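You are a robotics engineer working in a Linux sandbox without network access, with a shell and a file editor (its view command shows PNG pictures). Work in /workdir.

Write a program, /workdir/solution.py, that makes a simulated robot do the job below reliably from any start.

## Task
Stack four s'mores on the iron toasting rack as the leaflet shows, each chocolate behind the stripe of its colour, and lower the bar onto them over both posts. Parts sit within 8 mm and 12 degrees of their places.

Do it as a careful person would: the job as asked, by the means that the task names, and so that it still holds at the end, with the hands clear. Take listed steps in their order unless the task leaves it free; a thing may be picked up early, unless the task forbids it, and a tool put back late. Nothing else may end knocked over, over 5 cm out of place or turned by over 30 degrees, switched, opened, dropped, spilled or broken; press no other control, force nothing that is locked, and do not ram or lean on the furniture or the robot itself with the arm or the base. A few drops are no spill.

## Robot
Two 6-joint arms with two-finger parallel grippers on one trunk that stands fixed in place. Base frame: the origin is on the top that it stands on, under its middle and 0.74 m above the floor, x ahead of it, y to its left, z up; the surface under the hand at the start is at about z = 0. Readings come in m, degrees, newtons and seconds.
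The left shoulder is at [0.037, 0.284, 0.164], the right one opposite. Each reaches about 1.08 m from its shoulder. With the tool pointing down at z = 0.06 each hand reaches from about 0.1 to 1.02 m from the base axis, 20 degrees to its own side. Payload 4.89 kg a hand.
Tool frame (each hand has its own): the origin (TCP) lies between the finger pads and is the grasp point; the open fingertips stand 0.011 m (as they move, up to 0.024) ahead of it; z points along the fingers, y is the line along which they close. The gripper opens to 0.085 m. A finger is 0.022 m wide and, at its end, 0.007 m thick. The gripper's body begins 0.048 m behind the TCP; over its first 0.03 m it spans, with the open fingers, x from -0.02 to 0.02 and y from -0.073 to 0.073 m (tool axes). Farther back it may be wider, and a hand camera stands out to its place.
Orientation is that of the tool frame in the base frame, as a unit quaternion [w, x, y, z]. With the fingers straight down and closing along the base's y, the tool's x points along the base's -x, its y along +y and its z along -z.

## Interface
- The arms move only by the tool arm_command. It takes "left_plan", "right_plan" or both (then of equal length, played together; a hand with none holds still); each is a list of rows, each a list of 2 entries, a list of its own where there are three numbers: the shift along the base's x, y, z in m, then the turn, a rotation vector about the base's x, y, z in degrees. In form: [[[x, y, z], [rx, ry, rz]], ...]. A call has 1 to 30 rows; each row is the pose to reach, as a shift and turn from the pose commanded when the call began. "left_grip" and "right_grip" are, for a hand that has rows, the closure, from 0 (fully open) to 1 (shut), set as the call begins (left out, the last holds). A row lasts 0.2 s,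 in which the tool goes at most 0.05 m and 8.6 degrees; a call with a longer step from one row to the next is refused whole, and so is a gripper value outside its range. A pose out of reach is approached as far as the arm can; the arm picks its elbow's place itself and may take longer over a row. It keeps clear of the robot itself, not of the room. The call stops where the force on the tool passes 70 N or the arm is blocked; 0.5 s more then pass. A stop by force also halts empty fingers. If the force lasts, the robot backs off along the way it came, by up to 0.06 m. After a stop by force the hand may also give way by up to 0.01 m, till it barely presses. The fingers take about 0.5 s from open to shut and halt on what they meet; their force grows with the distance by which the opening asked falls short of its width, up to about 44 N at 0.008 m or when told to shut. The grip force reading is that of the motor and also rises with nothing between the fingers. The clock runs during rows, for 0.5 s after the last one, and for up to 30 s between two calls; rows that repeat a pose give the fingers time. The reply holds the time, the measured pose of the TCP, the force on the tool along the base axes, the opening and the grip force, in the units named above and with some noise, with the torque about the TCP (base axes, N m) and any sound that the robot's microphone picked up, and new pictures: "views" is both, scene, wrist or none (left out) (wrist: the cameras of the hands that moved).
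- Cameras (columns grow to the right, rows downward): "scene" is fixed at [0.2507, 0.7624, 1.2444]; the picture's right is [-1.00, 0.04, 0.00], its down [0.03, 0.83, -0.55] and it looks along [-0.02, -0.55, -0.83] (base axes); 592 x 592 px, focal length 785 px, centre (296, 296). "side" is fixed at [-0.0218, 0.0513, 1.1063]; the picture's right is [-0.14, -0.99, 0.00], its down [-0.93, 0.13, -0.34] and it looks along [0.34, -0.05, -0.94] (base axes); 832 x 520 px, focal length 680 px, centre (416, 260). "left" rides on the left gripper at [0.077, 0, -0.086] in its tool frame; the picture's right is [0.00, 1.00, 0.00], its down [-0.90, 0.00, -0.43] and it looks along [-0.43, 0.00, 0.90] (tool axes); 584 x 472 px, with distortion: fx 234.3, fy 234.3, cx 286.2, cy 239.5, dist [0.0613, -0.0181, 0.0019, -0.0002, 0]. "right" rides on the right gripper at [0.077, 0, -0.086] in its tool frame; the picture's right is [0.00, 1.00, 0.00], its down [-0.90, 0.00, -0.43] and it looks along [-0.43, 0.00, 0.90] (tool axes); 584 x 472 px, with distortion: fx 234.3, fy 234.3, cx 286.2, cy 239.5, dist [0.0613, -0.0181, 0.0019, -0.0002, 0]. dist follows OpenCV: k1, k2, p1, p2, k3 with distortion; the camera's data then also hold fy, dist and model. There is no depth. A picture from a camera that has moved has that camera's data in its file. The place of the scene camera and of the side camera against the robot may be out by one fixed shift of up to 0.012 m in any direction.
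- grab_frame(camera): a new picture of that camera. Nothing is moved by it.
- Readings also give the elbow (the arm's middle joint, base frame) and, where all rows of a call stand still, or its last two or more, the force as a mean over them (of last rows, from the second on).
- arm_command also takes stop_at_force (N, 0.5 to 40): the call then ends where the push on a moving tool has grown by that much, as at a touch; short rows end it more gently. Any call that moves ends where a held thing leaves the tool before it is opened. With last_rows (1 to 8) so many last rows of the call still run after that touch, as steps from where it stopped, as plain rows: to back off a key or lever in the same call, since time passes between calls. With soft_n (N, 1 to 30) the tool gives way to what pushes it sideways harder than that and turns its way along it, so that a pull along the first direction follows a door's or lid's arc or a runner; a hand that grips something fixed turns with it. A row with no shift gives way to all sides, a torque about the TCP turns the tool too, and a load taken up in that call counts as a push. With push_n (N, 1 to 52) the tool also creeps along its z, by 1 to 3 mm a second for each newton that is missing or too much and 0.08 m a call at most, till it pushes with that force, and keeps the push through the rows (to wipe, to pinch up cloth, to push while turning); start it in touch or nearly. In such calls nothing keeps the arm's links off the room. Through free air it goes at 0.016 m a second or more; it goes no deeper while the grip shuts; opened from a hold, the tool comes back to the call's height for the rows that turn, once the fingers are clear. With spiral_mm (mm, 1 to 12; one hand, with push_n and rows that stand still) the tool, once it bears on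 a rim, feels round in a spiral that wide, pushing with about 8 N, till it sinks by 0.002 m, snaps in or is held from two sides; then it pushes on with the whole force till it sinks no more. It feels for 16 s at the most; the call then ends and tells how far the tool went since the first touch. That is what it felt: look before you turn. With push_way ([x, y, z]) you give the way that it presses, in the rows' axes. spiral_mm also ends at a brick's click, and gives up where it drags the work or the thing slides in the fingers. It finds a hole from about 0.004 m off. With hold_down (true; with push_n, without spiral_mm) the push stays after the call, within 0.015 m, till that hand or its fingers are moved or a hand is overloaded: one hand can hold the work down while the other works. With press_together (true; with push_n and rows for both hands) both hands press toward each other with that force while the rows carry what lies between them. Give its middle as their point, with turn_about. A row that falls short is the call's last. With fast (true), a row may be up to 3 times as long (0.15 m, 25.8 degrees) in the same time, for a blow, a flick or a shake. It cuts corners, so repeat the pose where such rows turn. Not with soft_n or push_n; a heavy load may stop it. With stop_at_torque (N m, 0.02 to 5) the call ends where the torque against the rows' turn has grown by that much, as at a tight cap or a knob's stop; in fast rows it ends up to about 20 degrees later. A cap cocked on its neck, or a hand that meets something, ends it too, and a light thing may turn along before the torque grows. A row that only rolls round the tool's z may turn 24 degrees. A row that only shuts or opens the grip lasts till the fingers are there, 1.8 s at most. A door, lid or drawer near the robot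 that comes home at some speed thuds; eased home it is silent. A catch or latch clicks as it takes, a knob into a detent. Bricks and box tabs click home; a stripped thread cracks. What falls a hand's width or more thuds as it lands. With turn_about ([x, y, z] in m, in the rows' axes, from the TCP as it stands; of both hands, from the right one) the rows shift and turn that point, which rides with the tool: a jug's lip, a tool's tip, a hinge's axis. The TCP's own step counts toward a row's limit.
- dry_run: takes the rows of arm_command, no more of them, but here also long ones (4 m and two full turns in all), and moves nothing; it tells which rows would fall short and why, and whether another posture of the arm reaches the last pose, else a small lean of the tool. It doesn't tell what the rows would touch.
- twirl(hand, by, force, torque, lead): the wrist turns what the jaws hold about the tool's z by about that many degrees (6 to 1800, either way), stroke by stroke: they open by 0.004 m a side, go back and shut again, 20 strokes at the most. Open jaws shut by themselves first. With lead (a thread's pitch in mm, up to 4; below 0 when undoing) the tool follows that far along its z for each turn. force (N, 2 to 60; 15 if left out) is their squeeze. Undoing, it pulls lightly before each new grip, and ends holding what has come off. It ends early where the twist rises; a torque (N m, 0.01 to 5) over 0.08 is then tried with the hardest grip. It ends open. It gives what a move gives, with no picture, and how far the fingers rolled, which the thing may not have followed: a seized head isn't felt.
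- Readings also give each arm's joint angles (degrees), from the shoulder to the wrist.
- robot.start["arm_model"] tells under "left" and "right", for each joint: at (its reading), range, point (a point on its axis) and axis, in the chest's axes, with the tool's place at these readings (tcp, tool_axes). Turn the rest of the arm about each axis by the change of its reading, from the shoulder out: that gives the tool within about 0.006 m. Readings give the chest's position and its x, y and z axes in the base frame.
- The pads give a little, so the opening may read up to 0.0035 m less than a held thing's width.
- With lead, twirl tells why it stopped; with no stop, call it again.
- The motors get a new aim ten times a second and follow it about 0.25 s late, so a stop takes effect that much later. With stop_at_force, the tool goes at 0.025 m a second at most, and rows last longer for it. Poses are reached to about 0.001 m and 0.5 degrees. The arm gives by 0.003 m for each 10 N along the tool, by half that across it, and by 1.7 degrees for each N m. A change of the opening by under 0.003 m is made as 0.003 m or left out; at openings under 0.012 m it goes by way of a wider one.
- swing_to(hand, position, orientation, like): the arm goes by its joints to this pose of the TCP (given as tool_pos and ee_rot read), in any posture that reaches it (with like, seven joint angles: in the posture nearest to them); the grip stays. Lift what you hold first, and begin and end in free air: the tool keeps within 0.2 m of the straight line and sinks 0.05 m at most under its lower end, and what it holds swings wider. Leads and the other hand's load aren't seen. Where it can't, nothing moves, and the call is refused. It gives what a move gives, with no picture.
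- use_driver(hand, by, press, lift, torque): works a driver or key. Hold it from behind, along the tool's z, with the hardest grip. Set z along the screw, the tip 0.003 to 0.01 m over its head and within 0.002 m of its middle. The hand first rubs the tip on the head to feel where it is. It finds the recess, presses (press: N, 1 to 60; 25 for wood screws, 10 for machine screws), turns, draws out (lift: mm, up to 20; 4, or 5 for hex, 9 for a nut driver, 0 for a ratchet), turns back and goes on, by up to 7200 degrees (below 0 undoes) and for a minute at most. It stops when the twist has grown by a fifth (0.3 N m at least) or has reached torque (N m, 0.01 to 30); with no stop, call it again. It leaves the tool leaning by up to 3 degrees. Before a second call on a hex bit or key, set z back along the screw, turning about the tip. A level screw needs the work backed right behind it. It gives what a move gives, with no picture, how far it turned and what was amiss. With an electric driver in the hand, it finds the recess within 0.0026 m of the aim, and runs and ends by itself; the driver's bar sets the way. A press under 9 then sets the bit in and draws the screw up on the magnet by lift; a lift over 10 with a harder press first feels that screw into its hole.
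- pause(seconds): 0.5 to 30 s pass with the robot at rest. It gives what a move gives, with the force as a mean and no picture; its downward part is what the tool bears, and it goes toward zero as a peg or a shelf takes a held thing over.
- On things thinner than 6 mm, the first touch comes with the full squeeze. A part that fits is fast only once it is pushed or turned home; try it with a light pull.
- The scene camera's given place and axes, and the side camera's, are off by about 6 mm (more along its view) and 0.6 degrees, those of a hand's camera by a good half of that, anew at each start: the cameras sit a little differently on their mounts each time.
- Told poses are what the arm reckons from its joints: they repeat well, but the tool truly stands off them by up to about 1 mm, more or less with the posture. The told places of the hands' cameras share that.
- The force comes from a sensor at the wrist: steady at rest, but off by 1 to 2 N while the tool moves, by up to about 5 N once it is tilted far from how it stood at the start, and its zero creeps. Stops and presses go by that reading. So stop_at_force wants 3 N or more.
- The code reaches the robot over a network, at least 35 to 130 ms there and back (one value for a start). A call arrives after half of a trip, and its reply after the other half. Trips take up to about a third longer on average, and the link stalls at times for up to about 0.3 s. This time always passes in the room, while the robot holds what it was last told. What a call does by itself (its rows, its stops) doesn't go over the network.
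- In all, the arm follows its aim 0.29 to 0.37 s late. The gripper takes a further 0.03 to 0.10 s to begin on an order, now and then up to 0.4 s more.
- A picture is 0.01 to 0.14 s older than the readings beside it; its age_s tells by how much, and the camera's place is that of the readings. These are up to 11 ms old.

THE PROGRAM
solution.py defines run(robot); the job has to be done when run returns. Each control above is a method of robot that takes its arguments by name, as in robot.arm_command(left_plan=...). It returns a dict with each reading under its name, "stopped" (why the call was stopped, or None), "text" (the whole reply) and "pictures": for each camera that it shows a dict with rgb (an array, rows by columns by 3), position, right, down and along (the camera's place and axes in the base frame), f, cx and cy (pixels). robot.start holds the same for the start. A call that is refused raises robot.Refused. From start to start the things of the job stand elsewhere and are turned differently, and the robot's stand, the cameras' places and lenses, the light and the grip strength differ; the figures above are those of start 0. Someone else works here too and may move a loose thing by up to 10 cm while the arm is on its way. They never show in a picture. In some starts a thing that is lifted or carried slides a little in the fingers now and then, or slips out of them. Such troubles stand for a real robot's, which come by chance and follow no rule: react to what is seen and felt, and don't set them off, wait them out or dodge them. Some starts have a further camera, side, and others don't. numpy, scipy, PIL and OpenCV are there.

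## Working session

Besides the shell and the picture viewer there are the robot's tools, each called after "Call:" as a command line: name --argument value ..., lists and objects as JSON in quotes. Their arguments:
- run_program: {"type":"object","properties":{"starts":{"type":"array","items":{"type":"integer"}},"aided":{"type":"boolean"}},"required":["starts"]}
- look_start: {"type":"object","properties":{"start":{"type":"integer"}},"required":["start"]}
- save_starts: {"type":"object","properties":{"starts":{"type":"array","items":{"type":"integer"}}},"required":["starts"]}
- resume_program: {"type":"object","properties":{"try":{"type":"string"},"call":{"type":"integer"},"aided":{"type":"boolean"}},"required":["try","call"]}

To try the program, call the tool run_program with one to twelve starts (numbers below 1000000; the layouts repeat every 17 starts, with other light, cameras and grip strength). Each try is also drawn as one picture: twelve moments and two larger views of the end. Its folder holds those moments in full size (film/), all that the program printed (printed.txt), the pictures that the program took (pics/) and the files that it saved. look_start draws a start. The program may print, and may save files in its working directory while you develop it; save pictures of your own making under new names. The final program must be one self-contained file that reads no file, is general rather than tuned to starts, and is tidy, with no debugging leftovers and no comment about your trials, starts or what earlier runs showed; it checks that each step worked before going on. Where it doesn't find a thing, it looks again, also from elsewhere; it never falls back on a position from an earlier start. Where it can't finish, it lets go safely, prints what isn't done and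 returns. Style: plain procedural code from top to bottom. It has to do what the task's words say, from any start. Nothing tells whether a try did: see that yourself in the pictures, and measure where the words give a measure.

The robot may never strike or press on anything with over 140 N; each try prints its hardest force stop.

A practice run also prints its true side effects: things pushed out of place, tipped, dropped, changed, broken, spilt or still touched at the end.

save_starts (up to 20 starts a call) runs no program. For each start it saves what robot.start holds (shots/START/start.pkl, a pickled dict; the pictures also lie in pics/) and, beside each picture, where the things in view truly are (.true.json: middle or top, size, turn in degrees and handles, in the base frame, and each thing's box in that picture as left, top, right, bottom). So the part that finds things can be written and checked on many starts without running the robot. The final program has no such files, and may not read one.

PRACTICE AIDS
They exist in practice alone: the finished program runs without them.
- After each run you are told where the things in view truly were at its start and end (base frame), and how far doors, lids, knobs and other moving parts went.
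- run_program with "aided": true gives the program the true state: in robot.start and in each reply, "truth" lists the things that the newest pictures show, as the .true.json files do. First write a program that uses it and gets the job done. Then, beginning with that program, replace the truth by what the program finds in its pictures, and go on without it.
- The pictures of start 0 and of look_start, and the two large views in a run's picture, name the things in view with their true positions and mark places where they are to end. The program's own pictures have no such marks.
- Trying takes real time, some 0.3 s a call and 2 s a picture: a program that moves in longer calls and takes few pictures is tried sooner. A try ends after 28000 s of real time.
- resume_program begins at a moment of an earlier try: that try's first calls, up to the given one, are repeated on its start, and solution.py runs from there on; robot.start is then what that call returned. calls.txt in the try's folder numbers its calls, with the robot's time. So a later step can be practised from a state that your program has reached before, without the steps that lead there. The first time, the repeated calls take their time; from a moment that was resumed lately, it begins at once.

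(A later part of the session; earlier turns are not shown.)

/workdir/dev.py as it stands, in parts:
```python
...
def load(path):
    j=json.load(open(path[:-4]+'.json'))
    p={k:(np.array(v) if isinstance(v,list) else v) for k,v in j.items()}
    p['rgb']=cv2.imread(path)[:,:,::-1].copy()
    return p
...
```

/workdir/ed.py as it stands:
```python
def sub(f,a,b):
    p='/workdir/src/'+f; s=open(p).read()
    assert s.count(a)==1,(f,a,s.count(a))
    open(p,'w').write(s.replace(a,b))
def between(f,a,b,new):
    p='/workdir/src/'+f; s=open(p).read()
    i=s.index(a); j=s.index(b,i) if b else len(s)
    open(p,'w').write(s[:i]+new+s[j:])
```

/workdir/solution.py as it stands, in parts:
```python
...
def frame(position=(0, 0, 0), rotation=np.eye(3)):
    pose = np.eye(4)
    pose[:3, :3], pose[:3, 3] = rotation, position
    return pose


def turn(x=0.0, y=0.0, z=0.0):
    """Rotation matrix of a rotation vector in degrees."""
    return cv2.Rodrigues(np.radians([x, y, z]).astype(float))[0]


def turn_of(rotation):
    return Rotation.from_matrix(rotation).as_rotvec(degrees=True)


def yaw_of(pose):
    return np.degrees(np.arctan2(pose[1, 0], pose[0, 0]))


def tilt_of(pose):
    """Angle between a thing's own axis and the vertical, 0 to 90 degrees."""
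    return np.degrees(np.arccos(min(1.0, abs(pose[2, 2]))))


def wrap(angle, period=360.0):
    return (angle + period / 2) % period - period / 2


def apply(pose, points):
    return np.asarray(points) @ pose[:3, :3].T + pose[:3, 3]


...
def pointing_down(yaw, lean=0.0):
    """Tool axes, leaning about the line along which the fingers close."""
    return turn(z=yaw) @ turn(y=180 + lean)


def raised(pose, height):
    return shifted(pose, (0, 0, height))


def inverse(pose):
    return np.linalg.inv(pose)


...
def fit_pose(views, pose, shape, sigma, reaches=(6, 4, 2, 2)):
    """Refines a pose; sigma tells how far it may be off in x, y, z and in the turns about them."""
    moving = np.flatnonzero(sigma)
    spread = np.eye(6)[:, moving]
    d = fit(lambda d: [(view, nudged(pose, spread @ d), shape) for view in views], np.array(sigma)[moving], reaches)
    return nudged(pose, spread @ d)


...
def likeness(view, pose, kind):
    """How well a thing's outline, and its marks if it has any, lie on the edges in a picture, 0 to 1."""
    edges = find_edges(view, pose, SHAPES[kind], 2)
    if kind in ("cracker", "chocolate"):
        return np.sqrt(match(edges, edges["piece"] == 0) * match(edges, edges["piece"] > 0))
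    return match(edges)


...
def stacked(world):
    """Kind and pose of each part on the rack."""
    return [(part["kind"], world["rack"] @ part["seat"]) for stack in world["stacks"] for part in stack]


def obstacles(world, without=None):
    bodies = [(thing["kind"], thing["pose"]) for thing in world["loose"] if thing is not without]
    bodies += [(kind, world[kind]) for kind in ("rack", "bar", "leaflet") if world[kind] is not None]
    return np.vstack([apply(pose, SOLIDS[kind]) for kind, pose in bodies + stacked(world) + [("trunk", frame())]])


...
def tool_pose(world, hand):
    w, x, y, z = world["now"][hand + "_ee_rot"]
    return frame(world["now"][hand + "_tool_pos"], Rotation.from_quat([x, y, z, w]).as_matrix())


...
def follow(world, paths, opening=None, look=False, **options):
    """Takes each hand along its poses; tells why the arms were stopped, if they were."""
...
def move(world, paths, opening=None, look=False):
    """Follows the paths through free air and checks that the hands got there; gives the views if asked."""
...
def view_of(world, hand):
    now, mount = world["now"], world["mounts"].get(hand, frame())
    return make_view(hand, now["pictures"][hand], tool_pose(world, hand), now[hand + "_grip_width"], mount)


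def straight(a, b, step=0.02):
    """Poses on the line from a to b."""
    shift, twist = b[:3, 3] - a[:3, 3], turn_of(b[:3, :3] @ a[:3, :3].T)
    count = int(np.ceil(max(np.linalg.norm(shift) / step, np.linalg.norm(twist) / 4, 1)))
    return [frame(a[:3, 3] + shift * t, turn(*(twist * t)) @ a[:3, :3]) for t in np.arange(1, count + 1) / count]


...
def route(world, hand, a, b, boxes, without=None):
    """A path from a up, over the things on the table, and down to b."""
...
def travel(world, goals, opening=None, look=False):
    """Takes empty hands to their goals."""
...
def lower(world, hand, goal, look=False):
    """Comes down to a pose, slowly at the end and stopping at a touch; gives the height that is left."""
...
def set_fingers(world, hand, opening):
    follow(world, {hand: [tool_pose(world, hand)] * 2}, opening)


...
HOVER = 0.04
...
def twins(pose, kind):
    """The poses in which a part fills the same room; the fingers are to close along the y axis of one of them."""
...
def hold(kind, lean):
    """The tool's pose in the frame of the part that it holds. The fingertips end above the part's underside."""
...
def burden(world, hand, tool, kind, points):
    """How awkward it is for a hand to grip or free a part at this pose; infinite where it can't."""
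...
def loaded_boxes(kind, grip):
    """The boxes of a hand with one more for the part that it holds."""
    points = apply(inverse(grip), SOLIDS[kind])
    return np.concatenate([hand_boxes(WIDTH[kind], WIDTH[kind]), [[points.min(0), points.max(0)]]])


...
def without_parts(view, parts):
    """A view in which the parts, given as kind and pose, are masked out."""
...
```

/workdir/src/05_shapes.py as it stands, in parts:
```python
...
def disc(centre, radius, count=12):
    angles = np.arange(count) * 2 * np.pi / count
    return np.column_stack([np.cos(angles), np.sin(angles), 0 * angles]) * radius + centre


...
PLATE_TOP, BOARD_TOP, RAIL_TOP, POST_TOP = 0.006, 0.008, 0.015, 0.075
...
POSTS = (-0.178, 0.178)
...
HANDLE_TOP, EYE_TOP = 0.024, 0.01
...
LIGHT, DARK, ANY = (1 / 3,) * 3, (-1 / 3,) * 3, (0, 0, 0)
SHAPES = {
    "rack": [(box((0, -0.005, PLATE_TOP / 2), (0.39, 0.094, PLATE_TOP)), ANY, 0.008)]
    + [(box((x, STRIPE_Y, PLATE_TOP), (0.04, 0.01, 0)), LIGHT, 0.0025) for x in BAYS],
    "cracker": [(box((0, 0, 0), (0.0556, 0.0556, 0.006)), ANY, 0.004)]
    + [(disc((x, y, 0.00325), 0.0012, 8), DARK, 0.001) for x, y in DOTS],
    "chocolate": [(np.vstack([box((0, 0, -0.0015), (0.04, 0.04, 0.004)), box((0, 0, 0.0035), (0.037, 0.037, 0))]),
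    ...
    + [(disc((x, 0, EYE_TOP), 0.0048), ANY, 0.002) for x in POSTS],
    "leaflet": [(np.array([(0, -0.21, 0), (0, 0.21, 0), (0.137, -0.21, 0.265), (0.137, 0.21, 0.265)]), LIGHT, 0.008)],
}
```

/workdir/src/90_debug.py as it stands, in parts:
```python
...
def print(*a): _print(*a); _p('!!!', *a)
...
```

```bash
cd /workdir && python3 - <<'EOF'
from ed import *
sub('05_shapes.py','''    "leaflet": [(np''','''    "posts": [(disc((x, 0, POST_TOP), 0.0027, 16), LIGHT, 0.0008) for x in POSTS],
    "eyes": [(disc((x, 0, EYE_TOP), 0.0048, 24), ANY, 0.0012) for x in POSTS],
    "leaflet": [(np''')
EOF
cat > exp/bar1.py <<'EOF'

import pickle, os, glob
np.set_printoptions(precision=2, suppress=True, linewidth=200)
def F(P): return f"({P[0,3]*1e3:.1f},{P[1,3]*1e3:.1f},{P[2,3]*1e3:.1f} yaw {yaw_of(P):.2f} tilt {tilt_of(P):.2f})"
def overhead(world, hand, pose, level):
    axes = pointing_down(wrap(yaw_of(pose) + 90, 180))
    goal = frame(apply(pose, (0, 0, level + 0.21)) - axes @ (0.077, 0, -0.086), axes)
    return travel(world, {hand: goal}, 0.085, look=True)[0]

def ends(a, b):
    return apply(inverse(b) @ a, [(x, 0, 0) for x in POSTS])[:, :3] - [(x, 0, 0) for x in POSTS]

def run(robot):
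    s = os.getcwd().split("start")[-1]
    world = pickle.load(open(f"/workdir/runs/008_start{s}/log.pkl", "rb"))[1]
    world.update(robot=robot, now=dict(robot.start))
    hand = "left"
    v1 = overhead(world, hand, world["rack"], POST_TOP)
    rack0 = fit_pose([without_parts(v1, stacked(world))], world["rack"], SHAPES["rack"], (0.003, 0.003, 0, 0, 0, 1))
    rack = fit_pose([v1], rack0, SHAPES["posts"], (0.002, 0.002, 0.001, 0, 0, 0.5), (3, 2, 2))
    print("rack", F(world["rack"]), F(rack0), F(rack), likeness(v1, rack, "posts"))
    v2 = overhead(world, hand, world["bar"], EYE_TOP)
    bar0 = fit_pose([v2], world["bar"], SHAPES["bar"], (0.003, 0.003, 0, 0, 0, 1))
    bar = fit_pose([v2], bar0, SHAPES["eyes"], (0.002, 0.002, 0.001, 0, 0, 0.5), (3, 2, 2))
    print("bar", F(world["bar"]), F(bar0), F(bar), likeness(v2, bar, "eyes"))
    rack[2, 3] = bar[2, 3] = 0
    world["bar"] = None
    grip = hold("bar", 0)
    pts = obstacles(world)
    opts = [(burden(world, hand, b @ grip, "bar", pts) + burden(world, hand, raised(r, 0.056) @ grip, "bar", pts), b, r)
            for b in twins(bar, "bar") for r in twins(rack, "bar") if b[:3, 0] @ r[:3, 0] > 0]
    print([o[0] for o in opts])
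    _, bar, rack = min(opts, key=lambda o: o[0])
    v3, = travel(world, {hand: raised(bar @ grip, HOVER)}, 0.03, look=True)
    print("lower", lower(world, hand, bar @ grip))
    set_fingers(world, hand, 0.008)
    follow(world, {hand: [tool_pose(world, hand)]}, look=True); v4 = view_of(world, hand)
    tool = tool_pose(world, hand)
    now = world["now"]
    print("gripped", now[hand + "_grip_width"], now[hand + "_grasp_force"], now[hand + "_force"], now[hand + "_wrist_torque"], ends(tool @ inverse(grip), bar).ravel() * 1e3)
    held = inverse(tool) @ bar
    held = frame((held[0, 3], 0, held[2, 3]), turn(y=turn_of(held[:3, :3] @ grip[:3, :3])[1]) @ grip[:3, :3].T)
    grip = inverse(held)
    path = route(world, hand, tool, raised(rack, POST_TOP + 0.005) @ grip, loaded_boxes("bar", grip))
    v5, = move(world, {hand: path}, look=True)
    def rest():
        now.update(robot.pause(seconds=0.5))
        return np.array([*now[hand + "_force"], *now[hand + "_wrist_torque"]])
    print("carrying", rest())
    for v in (v3, v4, v5):
        e = bar if v is v3 else v["tool"] @ held
        p = fit_pose([v], e, SHAPES["bar"], (0.003, 0.003, 0, 0, 0, 1), (5, 3, 2))
        print(" in hand", ends(p, e).ravel() * 1e3, likeness(v, p, "bar"))
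    def aim(goal):
        out = []
        for _ in range(5):
            e = ends(tool_pose(world, hand) @ held, goal)
            out.append(np.abs(e[:, :2]).max() * 1e3)
            if out[-1] < 0.35:
                break
            follow(world, {hand: [goal @ grip] * 2})
        return np.array(out)
    for dx, dy, dyaw in [(0, 0, 0), (1.5, 0, 0), (-1.5, 0, 0), (0, 1.5, 0), (0, -1.5, 0), (2.5, 0, 0), (-2.5, 0, 0), (0, 2.5, 0), (0, -2.5, 0), (0, 2, 0.65), (0, -2, 0.65), (0, 0, 0)]:
        base = rack @ frame((dx * 1e-3, dy * 1e-3, 0), turn(z=dyaw))
        a = aim(raised(base, POST_TOP + 0.004))
        r0 = rest()
        here = tool_pose(world, hand)
        st = follow(world, {hand: straight(here, raised(here, -0.007), 0.001)}, stop_at_force=3.5)
        r1 = rest()
        print((dx, dy, dyaw), "aim", a, "ends", ends(tool_pose(world, hand) @ held, raised(rack, POST_TOP)).ravel() * 1e3, bool(st), "dF", (r1 - r0)[:3] @ rack[:3, :3], "dT", (r1 - r0)[3:] @ rack[:3, :3])
        here = tool_pose(world, hand)
        if (dx, dy, dyaw) != (0, 0, 0) or len(a) == 0 or "again" not in world:
            world["again"] = 1
            follow(world, {hand: [raised(here, 0.004), raised(here, 0.007), raised(here, 0.007)]})
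    here = tool_pose(world, hand)
    st = follow(world, {hand: straight(here, raised(here, 0.0555 - (here @ held)[2, 3]), 0.0015)}, stop_at_force=3.5)
    print("down", st, ends(tool_pose(world, hand) @ held, rack).ravel() * 1e3, rest())
    set_fingers(world, hand, 0.03)
    here = tool_pose(world, hand)
    move(world, {hand: straight(here, raised(here, 0.05), 0.01)}, look=True)
    v6 = overhead(world, hand, world["rack"], POST_TOP)
    p = fit_pose([v6], raised(rack, 0.056), SHAPES["bar"], (0.003, 0.003, 0.003, 0, 0.5, 1))
    print("final", ends(p, rack).ravel() * 1e3, likeness(v6, p, "bar"))
    pickle.dump(([v1, v2, v3, v4, v5, v6], rack, bar, held), open("bar.pkl", "wb"))
EOF
cat src/0*.py src/[1-5]*.py exp/bar1.py > solution.py && python3 -m py_compile solution.py
```

```text
(no output)
```

Call:
resume_program --try "008_start48" --call 205 --aided true

```text
start 48: the program ran to its end; ended at 705 s after 113 calls; force stops 0; side effects: none; picture: runs/014_start48/film.png
truly, at the start (base frame, m): iron toasting rack middle [0.199, 0.07, 0.038], turned -65.0 degrees; graham cracker middle [0.343, 0.359, 0.018], turned -92.0 degrees; graham cracker middle [0.343, 0.465, 0.018], turned -82.0 degrees; graham cracker middle [0.253, 0.371, 0.018], turned -88.0 degrees; graham cracker middle [0.255, 0.456, 0.018], turned -86.0 degrees; graham cracker middle [0.332, -0.179, 0.018], turned -92.0 degrees; graham cracker middle [0.34, -0.259, 0.018], turned -90.0 degrees; graham cracker middle [0.255, -0.181, 0.018], turned -96.0 degrees; graham cracker middle [0.253, -0.259, 0.018], turned -91.0 degrees; milk chocolate square middle [0.435, 0.22, 0.019], turned -90.0 degrees; white chocolate square middle [0.435, 0.375, 0.019],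 turned -89.0 degrees; milk chocolate square middle [0.435, 0.287, 0.019], turned -92.0 degrees; white chocolate square middle [0.435, 0.44, 0.019], turned -90.0 degrees; marshmallow middle [0.43, -0.129, 0.023], turned -62.0 degrees; marshmallow middle [0.44, 0.099, 0.015], turned 108.0 degrees; marshmallow middle [0.505, -0.204, 0.015], turned 16.0 degrees
truly, at the end (base frame, m): iron toasting rack middle [0.199, 0.07, 0.038], turned -65.0 degrees; graham cracker middle [0.153, 0.18, 0.009], turned -155.0 degrees; graham cracker middle [0.221, 0.037, 0.052], turned 115.0 degrees; graham cracker middle [0.187, 0.108, 0.052], turned -154.0 degrees; graham cracker middle [0.153, 0.181, 0.052], turned -155.0 degrees; graham cracker middle [0.187, 0.108, 0.009], turned -154.0 degrees; graham cracker middle [0.221, 0.036, 0.009], turned -154.0 degrees; graham cracker middle [0.255, -0.037, 0.009], turned 25.0 degrees; graham cracker middle [0.256, -0.037, 0.052], turned -154.0 degrees; milk chocolate square middle [0.222, 0.036, 0.016], turned -154.0 degrees; white chocolate square middle [0.256, -0.036, 0.016], turned -154.0 degrees; milk chocolate square middle [0.153, 0.18, 0.016], turned -154.0 degrees; white chocolate square middle [0.186, 0.111, 0.016], turned -154.0 degrees; marshmallow middle [0.188, 0.108, 0.034], turned -120.0 degrees; marshmallow middle [0.257, -0.037, 0.034], turned 39.0 degrees; marshmallow middle [0.221, 0.035, 0.034], turned -51.0 degrees
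rack (204.2,72.3,0.0 yaw -64.60 tilt 0.00) (203.8,72.1,0.0 yaw -64.49 tilt 0.00) (203.6,72.1,0.3 yaw -64.52 tilt 0.00) 0.8206847350538333
bar (369.5,100.3,0.0 yaw 92.03 tilt 0.00) (368.4,100.9,0.0 yaw 92.07 tilt 0.00) (368.6,100.9,0.1 yaw 92.09 tilt 0.00) 0.9877150172522338
[np.float64(2.926660042429697), np.float64(0.8999999999999992)]
lower (np.float64(0.00046470588235294), None)
gripped 0.02 29.2 [-0.8, 0.0, 1.3] [0.03, 0.04, -0.01] [ 0.51 -0.74 -0.09  0.51  0.38  1.42]
carrying [ 0.3   0.   -1.   -0.01  0.06  0.  ]
 in hand [ 1.2   0.87  0.    1.2  -0.66  0.  ] 0.7641821103500323
 in hand [ 1.05  0.58 -0.    1.05 -0.3   0.  ] 0.7455989766211646
 in hand [ 1.73 -0.37  0.01  1.73 -0.39  0.01] 0.7709183556195018
(0, 0, 0) aim [1.37 0.64 0.36 0.35] ends [ 0.09 -0.59 -3.12  0.09 -0.01 -2.68] False dF [-0.5   0.35  0.8 ] dT [-0.04 -0.07  0.  ]
(1.5, 0, 0) aim [1.45 0.41 1.12 0.64 0.32] ends [ 1.12 -0.08 -2.96  1.12  0.5  -2.44] False dF [-0.63  0.3   0.5 ] dT [-0.02  0.17 -0.03]
(-1.5, 0, 0) aim [3.02 0.34] ends [-1.39 -0.43 -2.92 -1.39  0.14 -2.48] False dF [ 0.52  0.64 -0.4 ] dT [-0.08  0.05 -0.01]
(0, 1.5, 0) aim [1.84 0.62 1.41 0.46 0.5 ] ends [ 0.33  1.09 -4.05  0.33  1.67 -2.55] False dF [0.58 0.06 0.  ] dT [0.   0.05 0.01]
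(0, -1.5, 0) aim [2.94 0.6  1.66 0.99 0.78] ends [ 0.27 -1.51 -2.51  0.27 -1.54 -2.89] False dF [-0.77  0.7   0.5 ] dT [ 0.06  0.04 -0.08]
(2.5, 0, 0) aim [2.45 1.15 1.4  1.17 1.71] ends [ 1.98  0.95 -1.93  1.98 -0.06 -1.27] True dF [-0.12 -0.94  1.1 ] dT [0.1  0.13 0.05]
(-2.5, 0, 0) aim [4.57 0.94 1.16 1.03 1.03] ends [-2.06 -0.04 -2.82 -2.06 -1.05 -2.98] False dF [1.15 0.56 1.9 ] dT [-0.01 -0.21  0.07]
(0, 2.5, 0) aim [4.04 0.98 1.01 0.8  1.36] ends [ 0.07  1.31 -3.83  0.07  1.88 -2.18] False dF [-0.23  0.22 -0.1 ] dT [-0.06 -0.08 -0.03]
(0, -2.5, 0) aim [5.07 1.5  1.22 1.45 1.72] ends [-0.34 -2.8  -1.54 -0.34 -2.23 -2.46] False dF [0.43 1.13 1.1 ] dT [ 0.05  0.3  -0.08]
(0, 2, 0.65) aim [6.06 1.31 1.28 0.88 0.59] ends [ 0.44 -0.28 -3.81  0.39  4.45  0.41] False dF [-0.45 -0.01  1.5 ] dT [-0.01 -0.3   0.  ]
(0, -2, 0.65) aim [4.54 1.62 0.62 0.62 1.36] ends [-0.27 -4.82 -1.35 -0.31 -0.09 -3.25] False dF [-0.2  -1.35  2.2 ] dT [0.19 0.21 0.  ]
(0, 0, 0) aim [4.78 1.27 1.15 0.42 1.32] ends [ 0.05 -0.68 -3.12  0.05 -0.1  -2.68] False dF [ 1.53 -0.51 -0.5 ] dT [0.08 0.23 0.02]
down None [ 0.23 -0.37 55.68  0.23  0.2  56.72] [ 0.7  -1.1  -1.2   0.09  0.06 -0.01]
final [-0.6  -1.14 57.41 -0.6   0.11 57.23] 0.7841345860448335
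```

```bash
cd /workdir; ls; wc -l src/*.py; cat src/00_head.py src/05_shapes.py src/10_core.py
```

```text
__pycache__
base.txt
build.sh
c1.pkl
c2.pkl
cal.pkl
dev.py
ed.py
exp
kin.py
lib.py
mont.py
o1.txt
o2.txt
pics
runs
shots
solution.py
src
start0
t.py
t2.py
v
w43.pkl
w47.pkl
   17 src/00_head.py
   50 src/05_shapes.py
  191 src/10_core.py
  217 src/20_search.py
  190 src/30_arms.py
  130 src/40_survey.py
  247 src/50_stack.py
   34 src/70_run.py
   62 src/90_debug.py
 1138 total
"""Stacks four s'mores on the toasting rack and lowers the bar onto them.

The hand cameras survey the table, and the outlines of the things are fitted to the edges in the pictures. Each
part is looked at before it is gripped, in the hand above its place, and once it has been set down. Whenever a
check fails, the hand lets go safely and the table is surveyed anew.
"""
from itertools import product

import cv2
import numpy as np
from scipy.optimize import least_squares, linear_sum_assignment
from scipy.spatial.transform import Rotation


class Trouble(Exception):
    """A step did not go as it should."""

# ---------------------------------------------------------------- the things (sizes in m)

def box(centre, size):
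    return np.array(list(product((-0.5, 0.5), repeat=3))) * size + centre


def disc(centre, radius, count=12):
    angles = np.arange(count) * 2 * np.pi / count
    return np.column_stack([np.cos(angles), np.sin(angles), 0 * angles]) * radius + centre


def lattice(centre, size, spacing=0.007):
    return np.array(list(product(*(np.linspace(-s / 2, s / 2, int(np.ceil(s / spacing)) + 1) for s in size)))) + centre


def barrel(x, profile, count=24):
    return np.vstack([disc((x, 0, z), radius, count) for radius, z in profile])


PLATE_TOP, BOARD_TOP, RAIL_TOP, POST_TOP = 0.006, 0.008, 0.015, 0.075
BAYS = (-0.12, -0.04, 0.04, 0.12)
POSTS = (-0.178, 0.178)
STRIPE_Y = -0.043
WIDTH = {"cracker": 0.056, "chocolate": 0.04, "marshmallow": 0.032, "bar": 0.018}
HEIGHT = {"cracker": 0.0065, "chocolate": 0.007, "marshmallow": 0.03}
LAYERS = ("cracker", "chocolate", "marshmallow", "cracker")
HANDLE_TOP, EYE_TOP = 0.024, 0.01
DOTS = list(product((-0.014, 0, 0.014), repeat=2))

# A shape is a list of convex bodies: corners, contrast of the inside, spacing of the points on the outline.
# The rack and the bar have their origin on their underside, the food in its middle.
LIGHT, DARK, ANY = (1 / 3,) * 3, (-1 / 3,) * 3, (0, 0, 0)
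SHAPES = {
    "rack": [(box((0, -0.005, PLATE_TOP / 2), (0.39, 0.094, PLATE_TOP)), ANY, 0.008)]
    + [(box((x, STRIPE_Y, PLATE_TOP), (0.04, 0.01, 0)), LIGHT, 0.0025) for x in BAYS],
    "cracker": [(box((0, 0, 0), (0.0556, 0.0556, 0.006)), ANY, 0.004)]
    + [(disc((x, y, 0.00325), 0.0012, 8), DARK, 0.001) for x, y in DOTS],
    "chocolate": [(np.vstack([box((0, 0, -0.0015), (0.04, 0.04, 0.004)), box((0, 0, 0.0035), (0.037, 0.037, 0))]),
                   ANY, 0.002)]
    + [(box((0, 0, 0.003), size), DARK, 0.003) for size in ((0.036, 0.003, 0), (0.003, 0.036, 0))],
    "marshmallow": [(barrel(0, [(0.0132, -0.0154), (0.0156, -0.0112), (0.0161, 0), (0.0156, 0.0112),
                                (0.0132, 0.0154)]), ANY, 0.002)],
    "bar": [(box((0, 0, 0.014), (0.077, 0.018, 0.02)), ANY, 0.003)]
    + [(box((x, 0, 0.002), (0.13, 0.0166, 0.004)), ANY, 0.003) for x in (-0.105, 0.105)]
    + [(barrel(x, [(0.0116, 0), (0.0116, EYE_TOP)]), ANY, 0.003) for x in POSTS]
    + [(disc((x, 0, EYE_TOP), 0.0048), ANY, 0.002) for x in POSTS],
    "posts": [(disc((x, 0, POST_TOP), 0.0027, 16), LIGHT, 0.0008) for x in POSTS],
    "eyes": [(disc((x, 0, EYE_TOP), 0.0048, 24), ANY, 0.0012) for x in POSTS],
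    "leaflet": [(np.array([(0, -0.21, 0), (0, 0.21, 0), (0.137, -0.21, 0.265), (0.137, 0.21, 0.265)]), LIGHT, 0.008)],
}
# ---------------------------------------------------------------- poses

def frame(position=(0, 0, 0), rotation=np.eye(3)):
    pose = np.eye(4)
    pose[:3, :3], pose[:3, 3] = rotation, position
    return pose


def turn(x=0.0, y=0.0, z=0.0):
    """Rotation matrix of a rotation vector in degrees."""
    return cv2.Rodrigues(np.radians([x, y, z]).astype(float))[0]


def turn_of(rotation):
    return Rotation.from_matrix(rotation).as_rotvec(degrees=True)


def yaw_of(pose):
    return np.degrees(np.arctan2(pose[1, 0], pose[0, 0]))


def tilt_of(pose):
    """Angle between a thing's own axis and the vertical, 0 to 90 degrees."""
    return np.degrees(np.arccos(min(1.0, abs(pose[2, 2]))))


def wrap(angle, period=360.0):
    return (angle + period / 2) % period - period / 2


def apply(pose, points):
    return np.asarray(points) @ pose[:3, :3].T + pose[:3, 3]


def shifted(pose, shift):
    return frame(pose[:3, 3] + shift, pose[:3, :3])


def gap(a, b):
    """Level distance between two poses."""
    return np.linalg.norm(a[:2, 3] - b[:2, 3])


def pointing_down(yaw, lean=0.0):
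    """Tool axes, leaning about the line along which the fingers close."""
    return turn(z=yaw) @ turn(y=180 + lean)


def raised(pose, height):
    return shifted(pose, (0, 0, height))


def inverse(pose):
    return np.linalg.inv(pose)


def tip_depth(opening):
    """How far the fingertips stand ahead of the TCP."""
    return np.interp(opening, [0.017, 0.034, 0.047, 0.0595, 0.0724, 0.0853],
                     [0.0242, 0.0231, 0.0215, 0.0191, 0.0155, 0.011])


# ---------------------------------------------------------------- pictures

def project(view, points):
    """Pixels of base-frame points; far outside the picture where they can't be seen."""
    local = (np.asarray(points) - view["pose"][:3, 3]) @ view["pose"][:3, :3]
    depth = np.maximum(local[..., 2], 1e-3)
    x, y = local[..., 0] / depth, local[..., 1] / depth
    k1, k2, p1, p2, k3 = view["dist"]
    r2 = np.minimum(x * x + y * y, 3.0)
    grow = 1 + r2 * (k1 + r2 * (k2 + r2 * k3))
    u = x * grow + 2 * p1 * x * y / (1 + (r2 >= 3) * (x * x + y * y)) + p2 * (r2 + 2 * np.minimum(x * x, 3))
    v = y * grow + 2 * p2 * x * y / (1 + (r2 >= 3) * (x * x + y * y)) + p1 * (r2 + 2 * np.minimum(y * y, 3))
    return np.clip(np.stack([u, v], -1) * view["focal"] + view["centre"], -5000, 5000)


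def sample(image, pixels):
    pixels = np.asarray(pixels, np.float32)
    return cv2.remap(image, pixels[..., 0], pixels[..., 1], cv2.INTER_LINEAR)


def blot(view, mask, points, margin=3):
    """Clears the outline of a convex body from a mask."""
    hull = cv2.convexHull(np.round(project(view, points)).astype(np.int32))
    cv2.fillConvexPoly(mask, hull, 0)
    if margin:
        cv2.polylines(mask, [hull], True, 0, 2 * margin)


def make_view(hand, picture, tool, opening, mount):
    """A hand camera's picture with its pose and a mask of what the gripper leaves free."""
    told = frame(picture["position"], np.column_stack([picture[k] for k in ("right", "down", "along")]))
    rgb = cv2.GaussianBlur(picture["rgb"].astype(np.float32), (0, 0), 0.7)
    view = {"hand": hand, "rgb": rgb, "told": told, "pose": told @ mount, "tool": tool, "dist": picture["dist"],
            "focal": np.array([picture["f"], picture["fy"]]), "centre": np.array([picture["cx"], picture["cy"]])}
    free = np.zeros(rgb.shape[:2], np.float32)
    free[2:-2, 2:-2] = 1
    half, tip = opening / 2, tip_depth(opening)
    for side in (-1, 1):
        pad = [(x, side * y, z) for x in (-0.011, 0.011) for y in (half, half + 0.008) for z in (tip, tip - 0.04)]
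        links = [(x, side * y, z) for x in (-0.016, 0.016)
                 for y, z in ((half + 0.002, tip - 0.04), (half + 0.024, tip - 0.037), (0.07, -0.066),
                              (0.06, -0.08), (min(half, 0.012), -0.075))]
        blot(view, free, apply(tool, pad), 2)
        blot(view, free, apply(tool, links), 4)
    blot(view, free, apply(tool, box((0, 0, -0.068), (0.04, 0.07, 0.03))), 4)
    view["free"] = free
    return view


def outline(view, pose, body, spacing):
    """Points on the silhouette of a convex body (in its own frame) and their outward normals in the picture."""
    pixels = project(view, apply(pose, body)).astype(np.float32)
    corners = cv2.convexHull(pixels, returnPoints=False)[:, 0]
    ahead = np.roll(corners, -1)
    run = np.concatenate([[0], np.cumsum(np.linalg.norm(body[ahead] - body[corners], axis=1))])
    count = max(8, int(run[-1] / spacing))
    along = (np.arange(count) + 0.5) * run[-1] / count
    side = np.minimum(np.searchsorted(run, along, "right") - 1, len(corners) - 1)
    share = ((along - run[side]) / (run[side + 1] - run[side] + 1e-9))[:, None]
    start, edge = body[corners[side]], body[ahead[side]] - body[corners[side]]
    points = start + share * edge
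    tangent = project(view, apply(pose, points + 0.02 * edge)) - project(view, apply(pose, points))
    normals = tangent[:, ::-1] * (1, -1)
    return points, normals / (np.linalg.norm(normals, axis=1, keepdims=True) + 1e-9)


def find_edges(view, pose, shape, reach):
    """Looks up to reach pixels to either side of a shape's outlines for the edges in the picture."""
    pieces = [outline(view, pose, body, spacing) for body, _, spacing in shape]
    points, normals = (np.vstack(part) for part in zip(*pieces))
    piece = np.repeat(np.arange(len(shape)), [len(p) for p, _ in pieces])
    inside = np.array([contrast for _, contrast, _ in shape], float)[piece]
    steps = np.arange(-reach - 1.5, reach + 1.6, 0.5)
    pixels = project(view, apply(pose, points))
    line = pixels[:, None] + steps[:, None] * normals[:, None]
    profile, free = sample(view["rgb"], line), sample(view["free"], line) > 0.99
    fall = (profile[:, :-4] - profile[:, 4:]) / (profile.mean(1, keepdims=True) + 10)
    strength = np.where(inside.any(1)[:, None], (fall * inside[:, None]).sum(2), np.sqrt((fall ** 2).mean(2)))
    middle = strength[:, 1:-1]
    peaks = (middle >= strength[:, :-2]) & (middle > strength[:, 2:]) & free[:, 3:-3] & (middle > 0)
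    merit = peaks * np.sqrt(np.abs(middle)) * np.exp(-0.5 * (steps[3:-3] / reach) ** 2)
    rows, best = np.arange(len(points)), merit.argmax(1)
    before, peak, after = (strength[rows, best + k] for k in range(3))
    offset = steps[3:-3][best] + 0.25 * (before - after) / np.minimum(before - 2 * peak + after, -1e-6)
    seen = free[:, len(steps) // 2]
    weight = seen * peaks[rows, best] * np.clip((peak - 0.02) / 0.08, 0, 1)
    return {"points": points, "normals": normals, "piece": piece, "seen": seen, "weight": weight,
            "offset": offset * (weight > 0), "pixels": pixels}


def match(edges, chosen=True):
    """Share of the visible outline that lies on an edge."""
    hit = edges["weight"] * np.exp(-0.5 * (edges["offset"] / 1.3) ** 2)
    return (hit * chosen).sum() / max((edges["seen"] * chosen).sum(), 1)


def fit(scenes, sigma, reaches, start=0.0):
    """Least-squares parameters that lay shapes on their edges; scenes(d) lists (view, pose, shape)."""
    sigma = np.asarray(sigma, float)
    d = np.zeros(len(sigma)) + start
    for reach in reaches:
        found = [find_edges(view, pose, shape, reach) for view, pose, shape in scenes(d)]

        def across(trial):
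            return np.concatenate([((project(view, apply(pose, e["points"])) - e["pixels"]) * e["normals"]).sum(1)
                                   for (view, pose, _), e in zip(scenes(trial), found)])

        slope = np.column_stack([across(d + 0.01 * s) * 100 for s in np.diag(sigma)])
        offset, weight = (np.concatenate([e[k] for e in found]) for k in ("offset", "weight"))
        step = np.zeros(len(d))
        for scale in np.geomspace(reach, max(0.6, reach / 5), 5):
            trust = weight / (1 + ((offset - slope @ step) / scale) ** 2) ** 2
            step = np.linalg.solve(slope.T @ (slope * trust[:, None]) + np.eye(len(d)),
                                   slope.T @ (offset * trust) - d / sigma)
        d = d + step * sigma
    return d


def nudged(pose, d):
    """A pose shifted along the base axes and turned about its own middle."""
    return frame(pose[:3, 3] + d[:3], turn(*d[3:6]) @ pose[:3, :3])


def fit_pose(views, pose, shape, sigma, reaches=(6, 4, 2, 2)):
    """Refines a pose; sigma tells how far it may be off in x, y, z and in the turns about them."""
    moving = np.flatnonzero(sigma)
    spread = np.eye(6)[:, moving]
    d = fit(lambda d: [(view, nudged(pose, spread @ d), shape) for view in views], np.array(sigma)[moving], reaches)
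    return nudged(pose, spread @ d)
```

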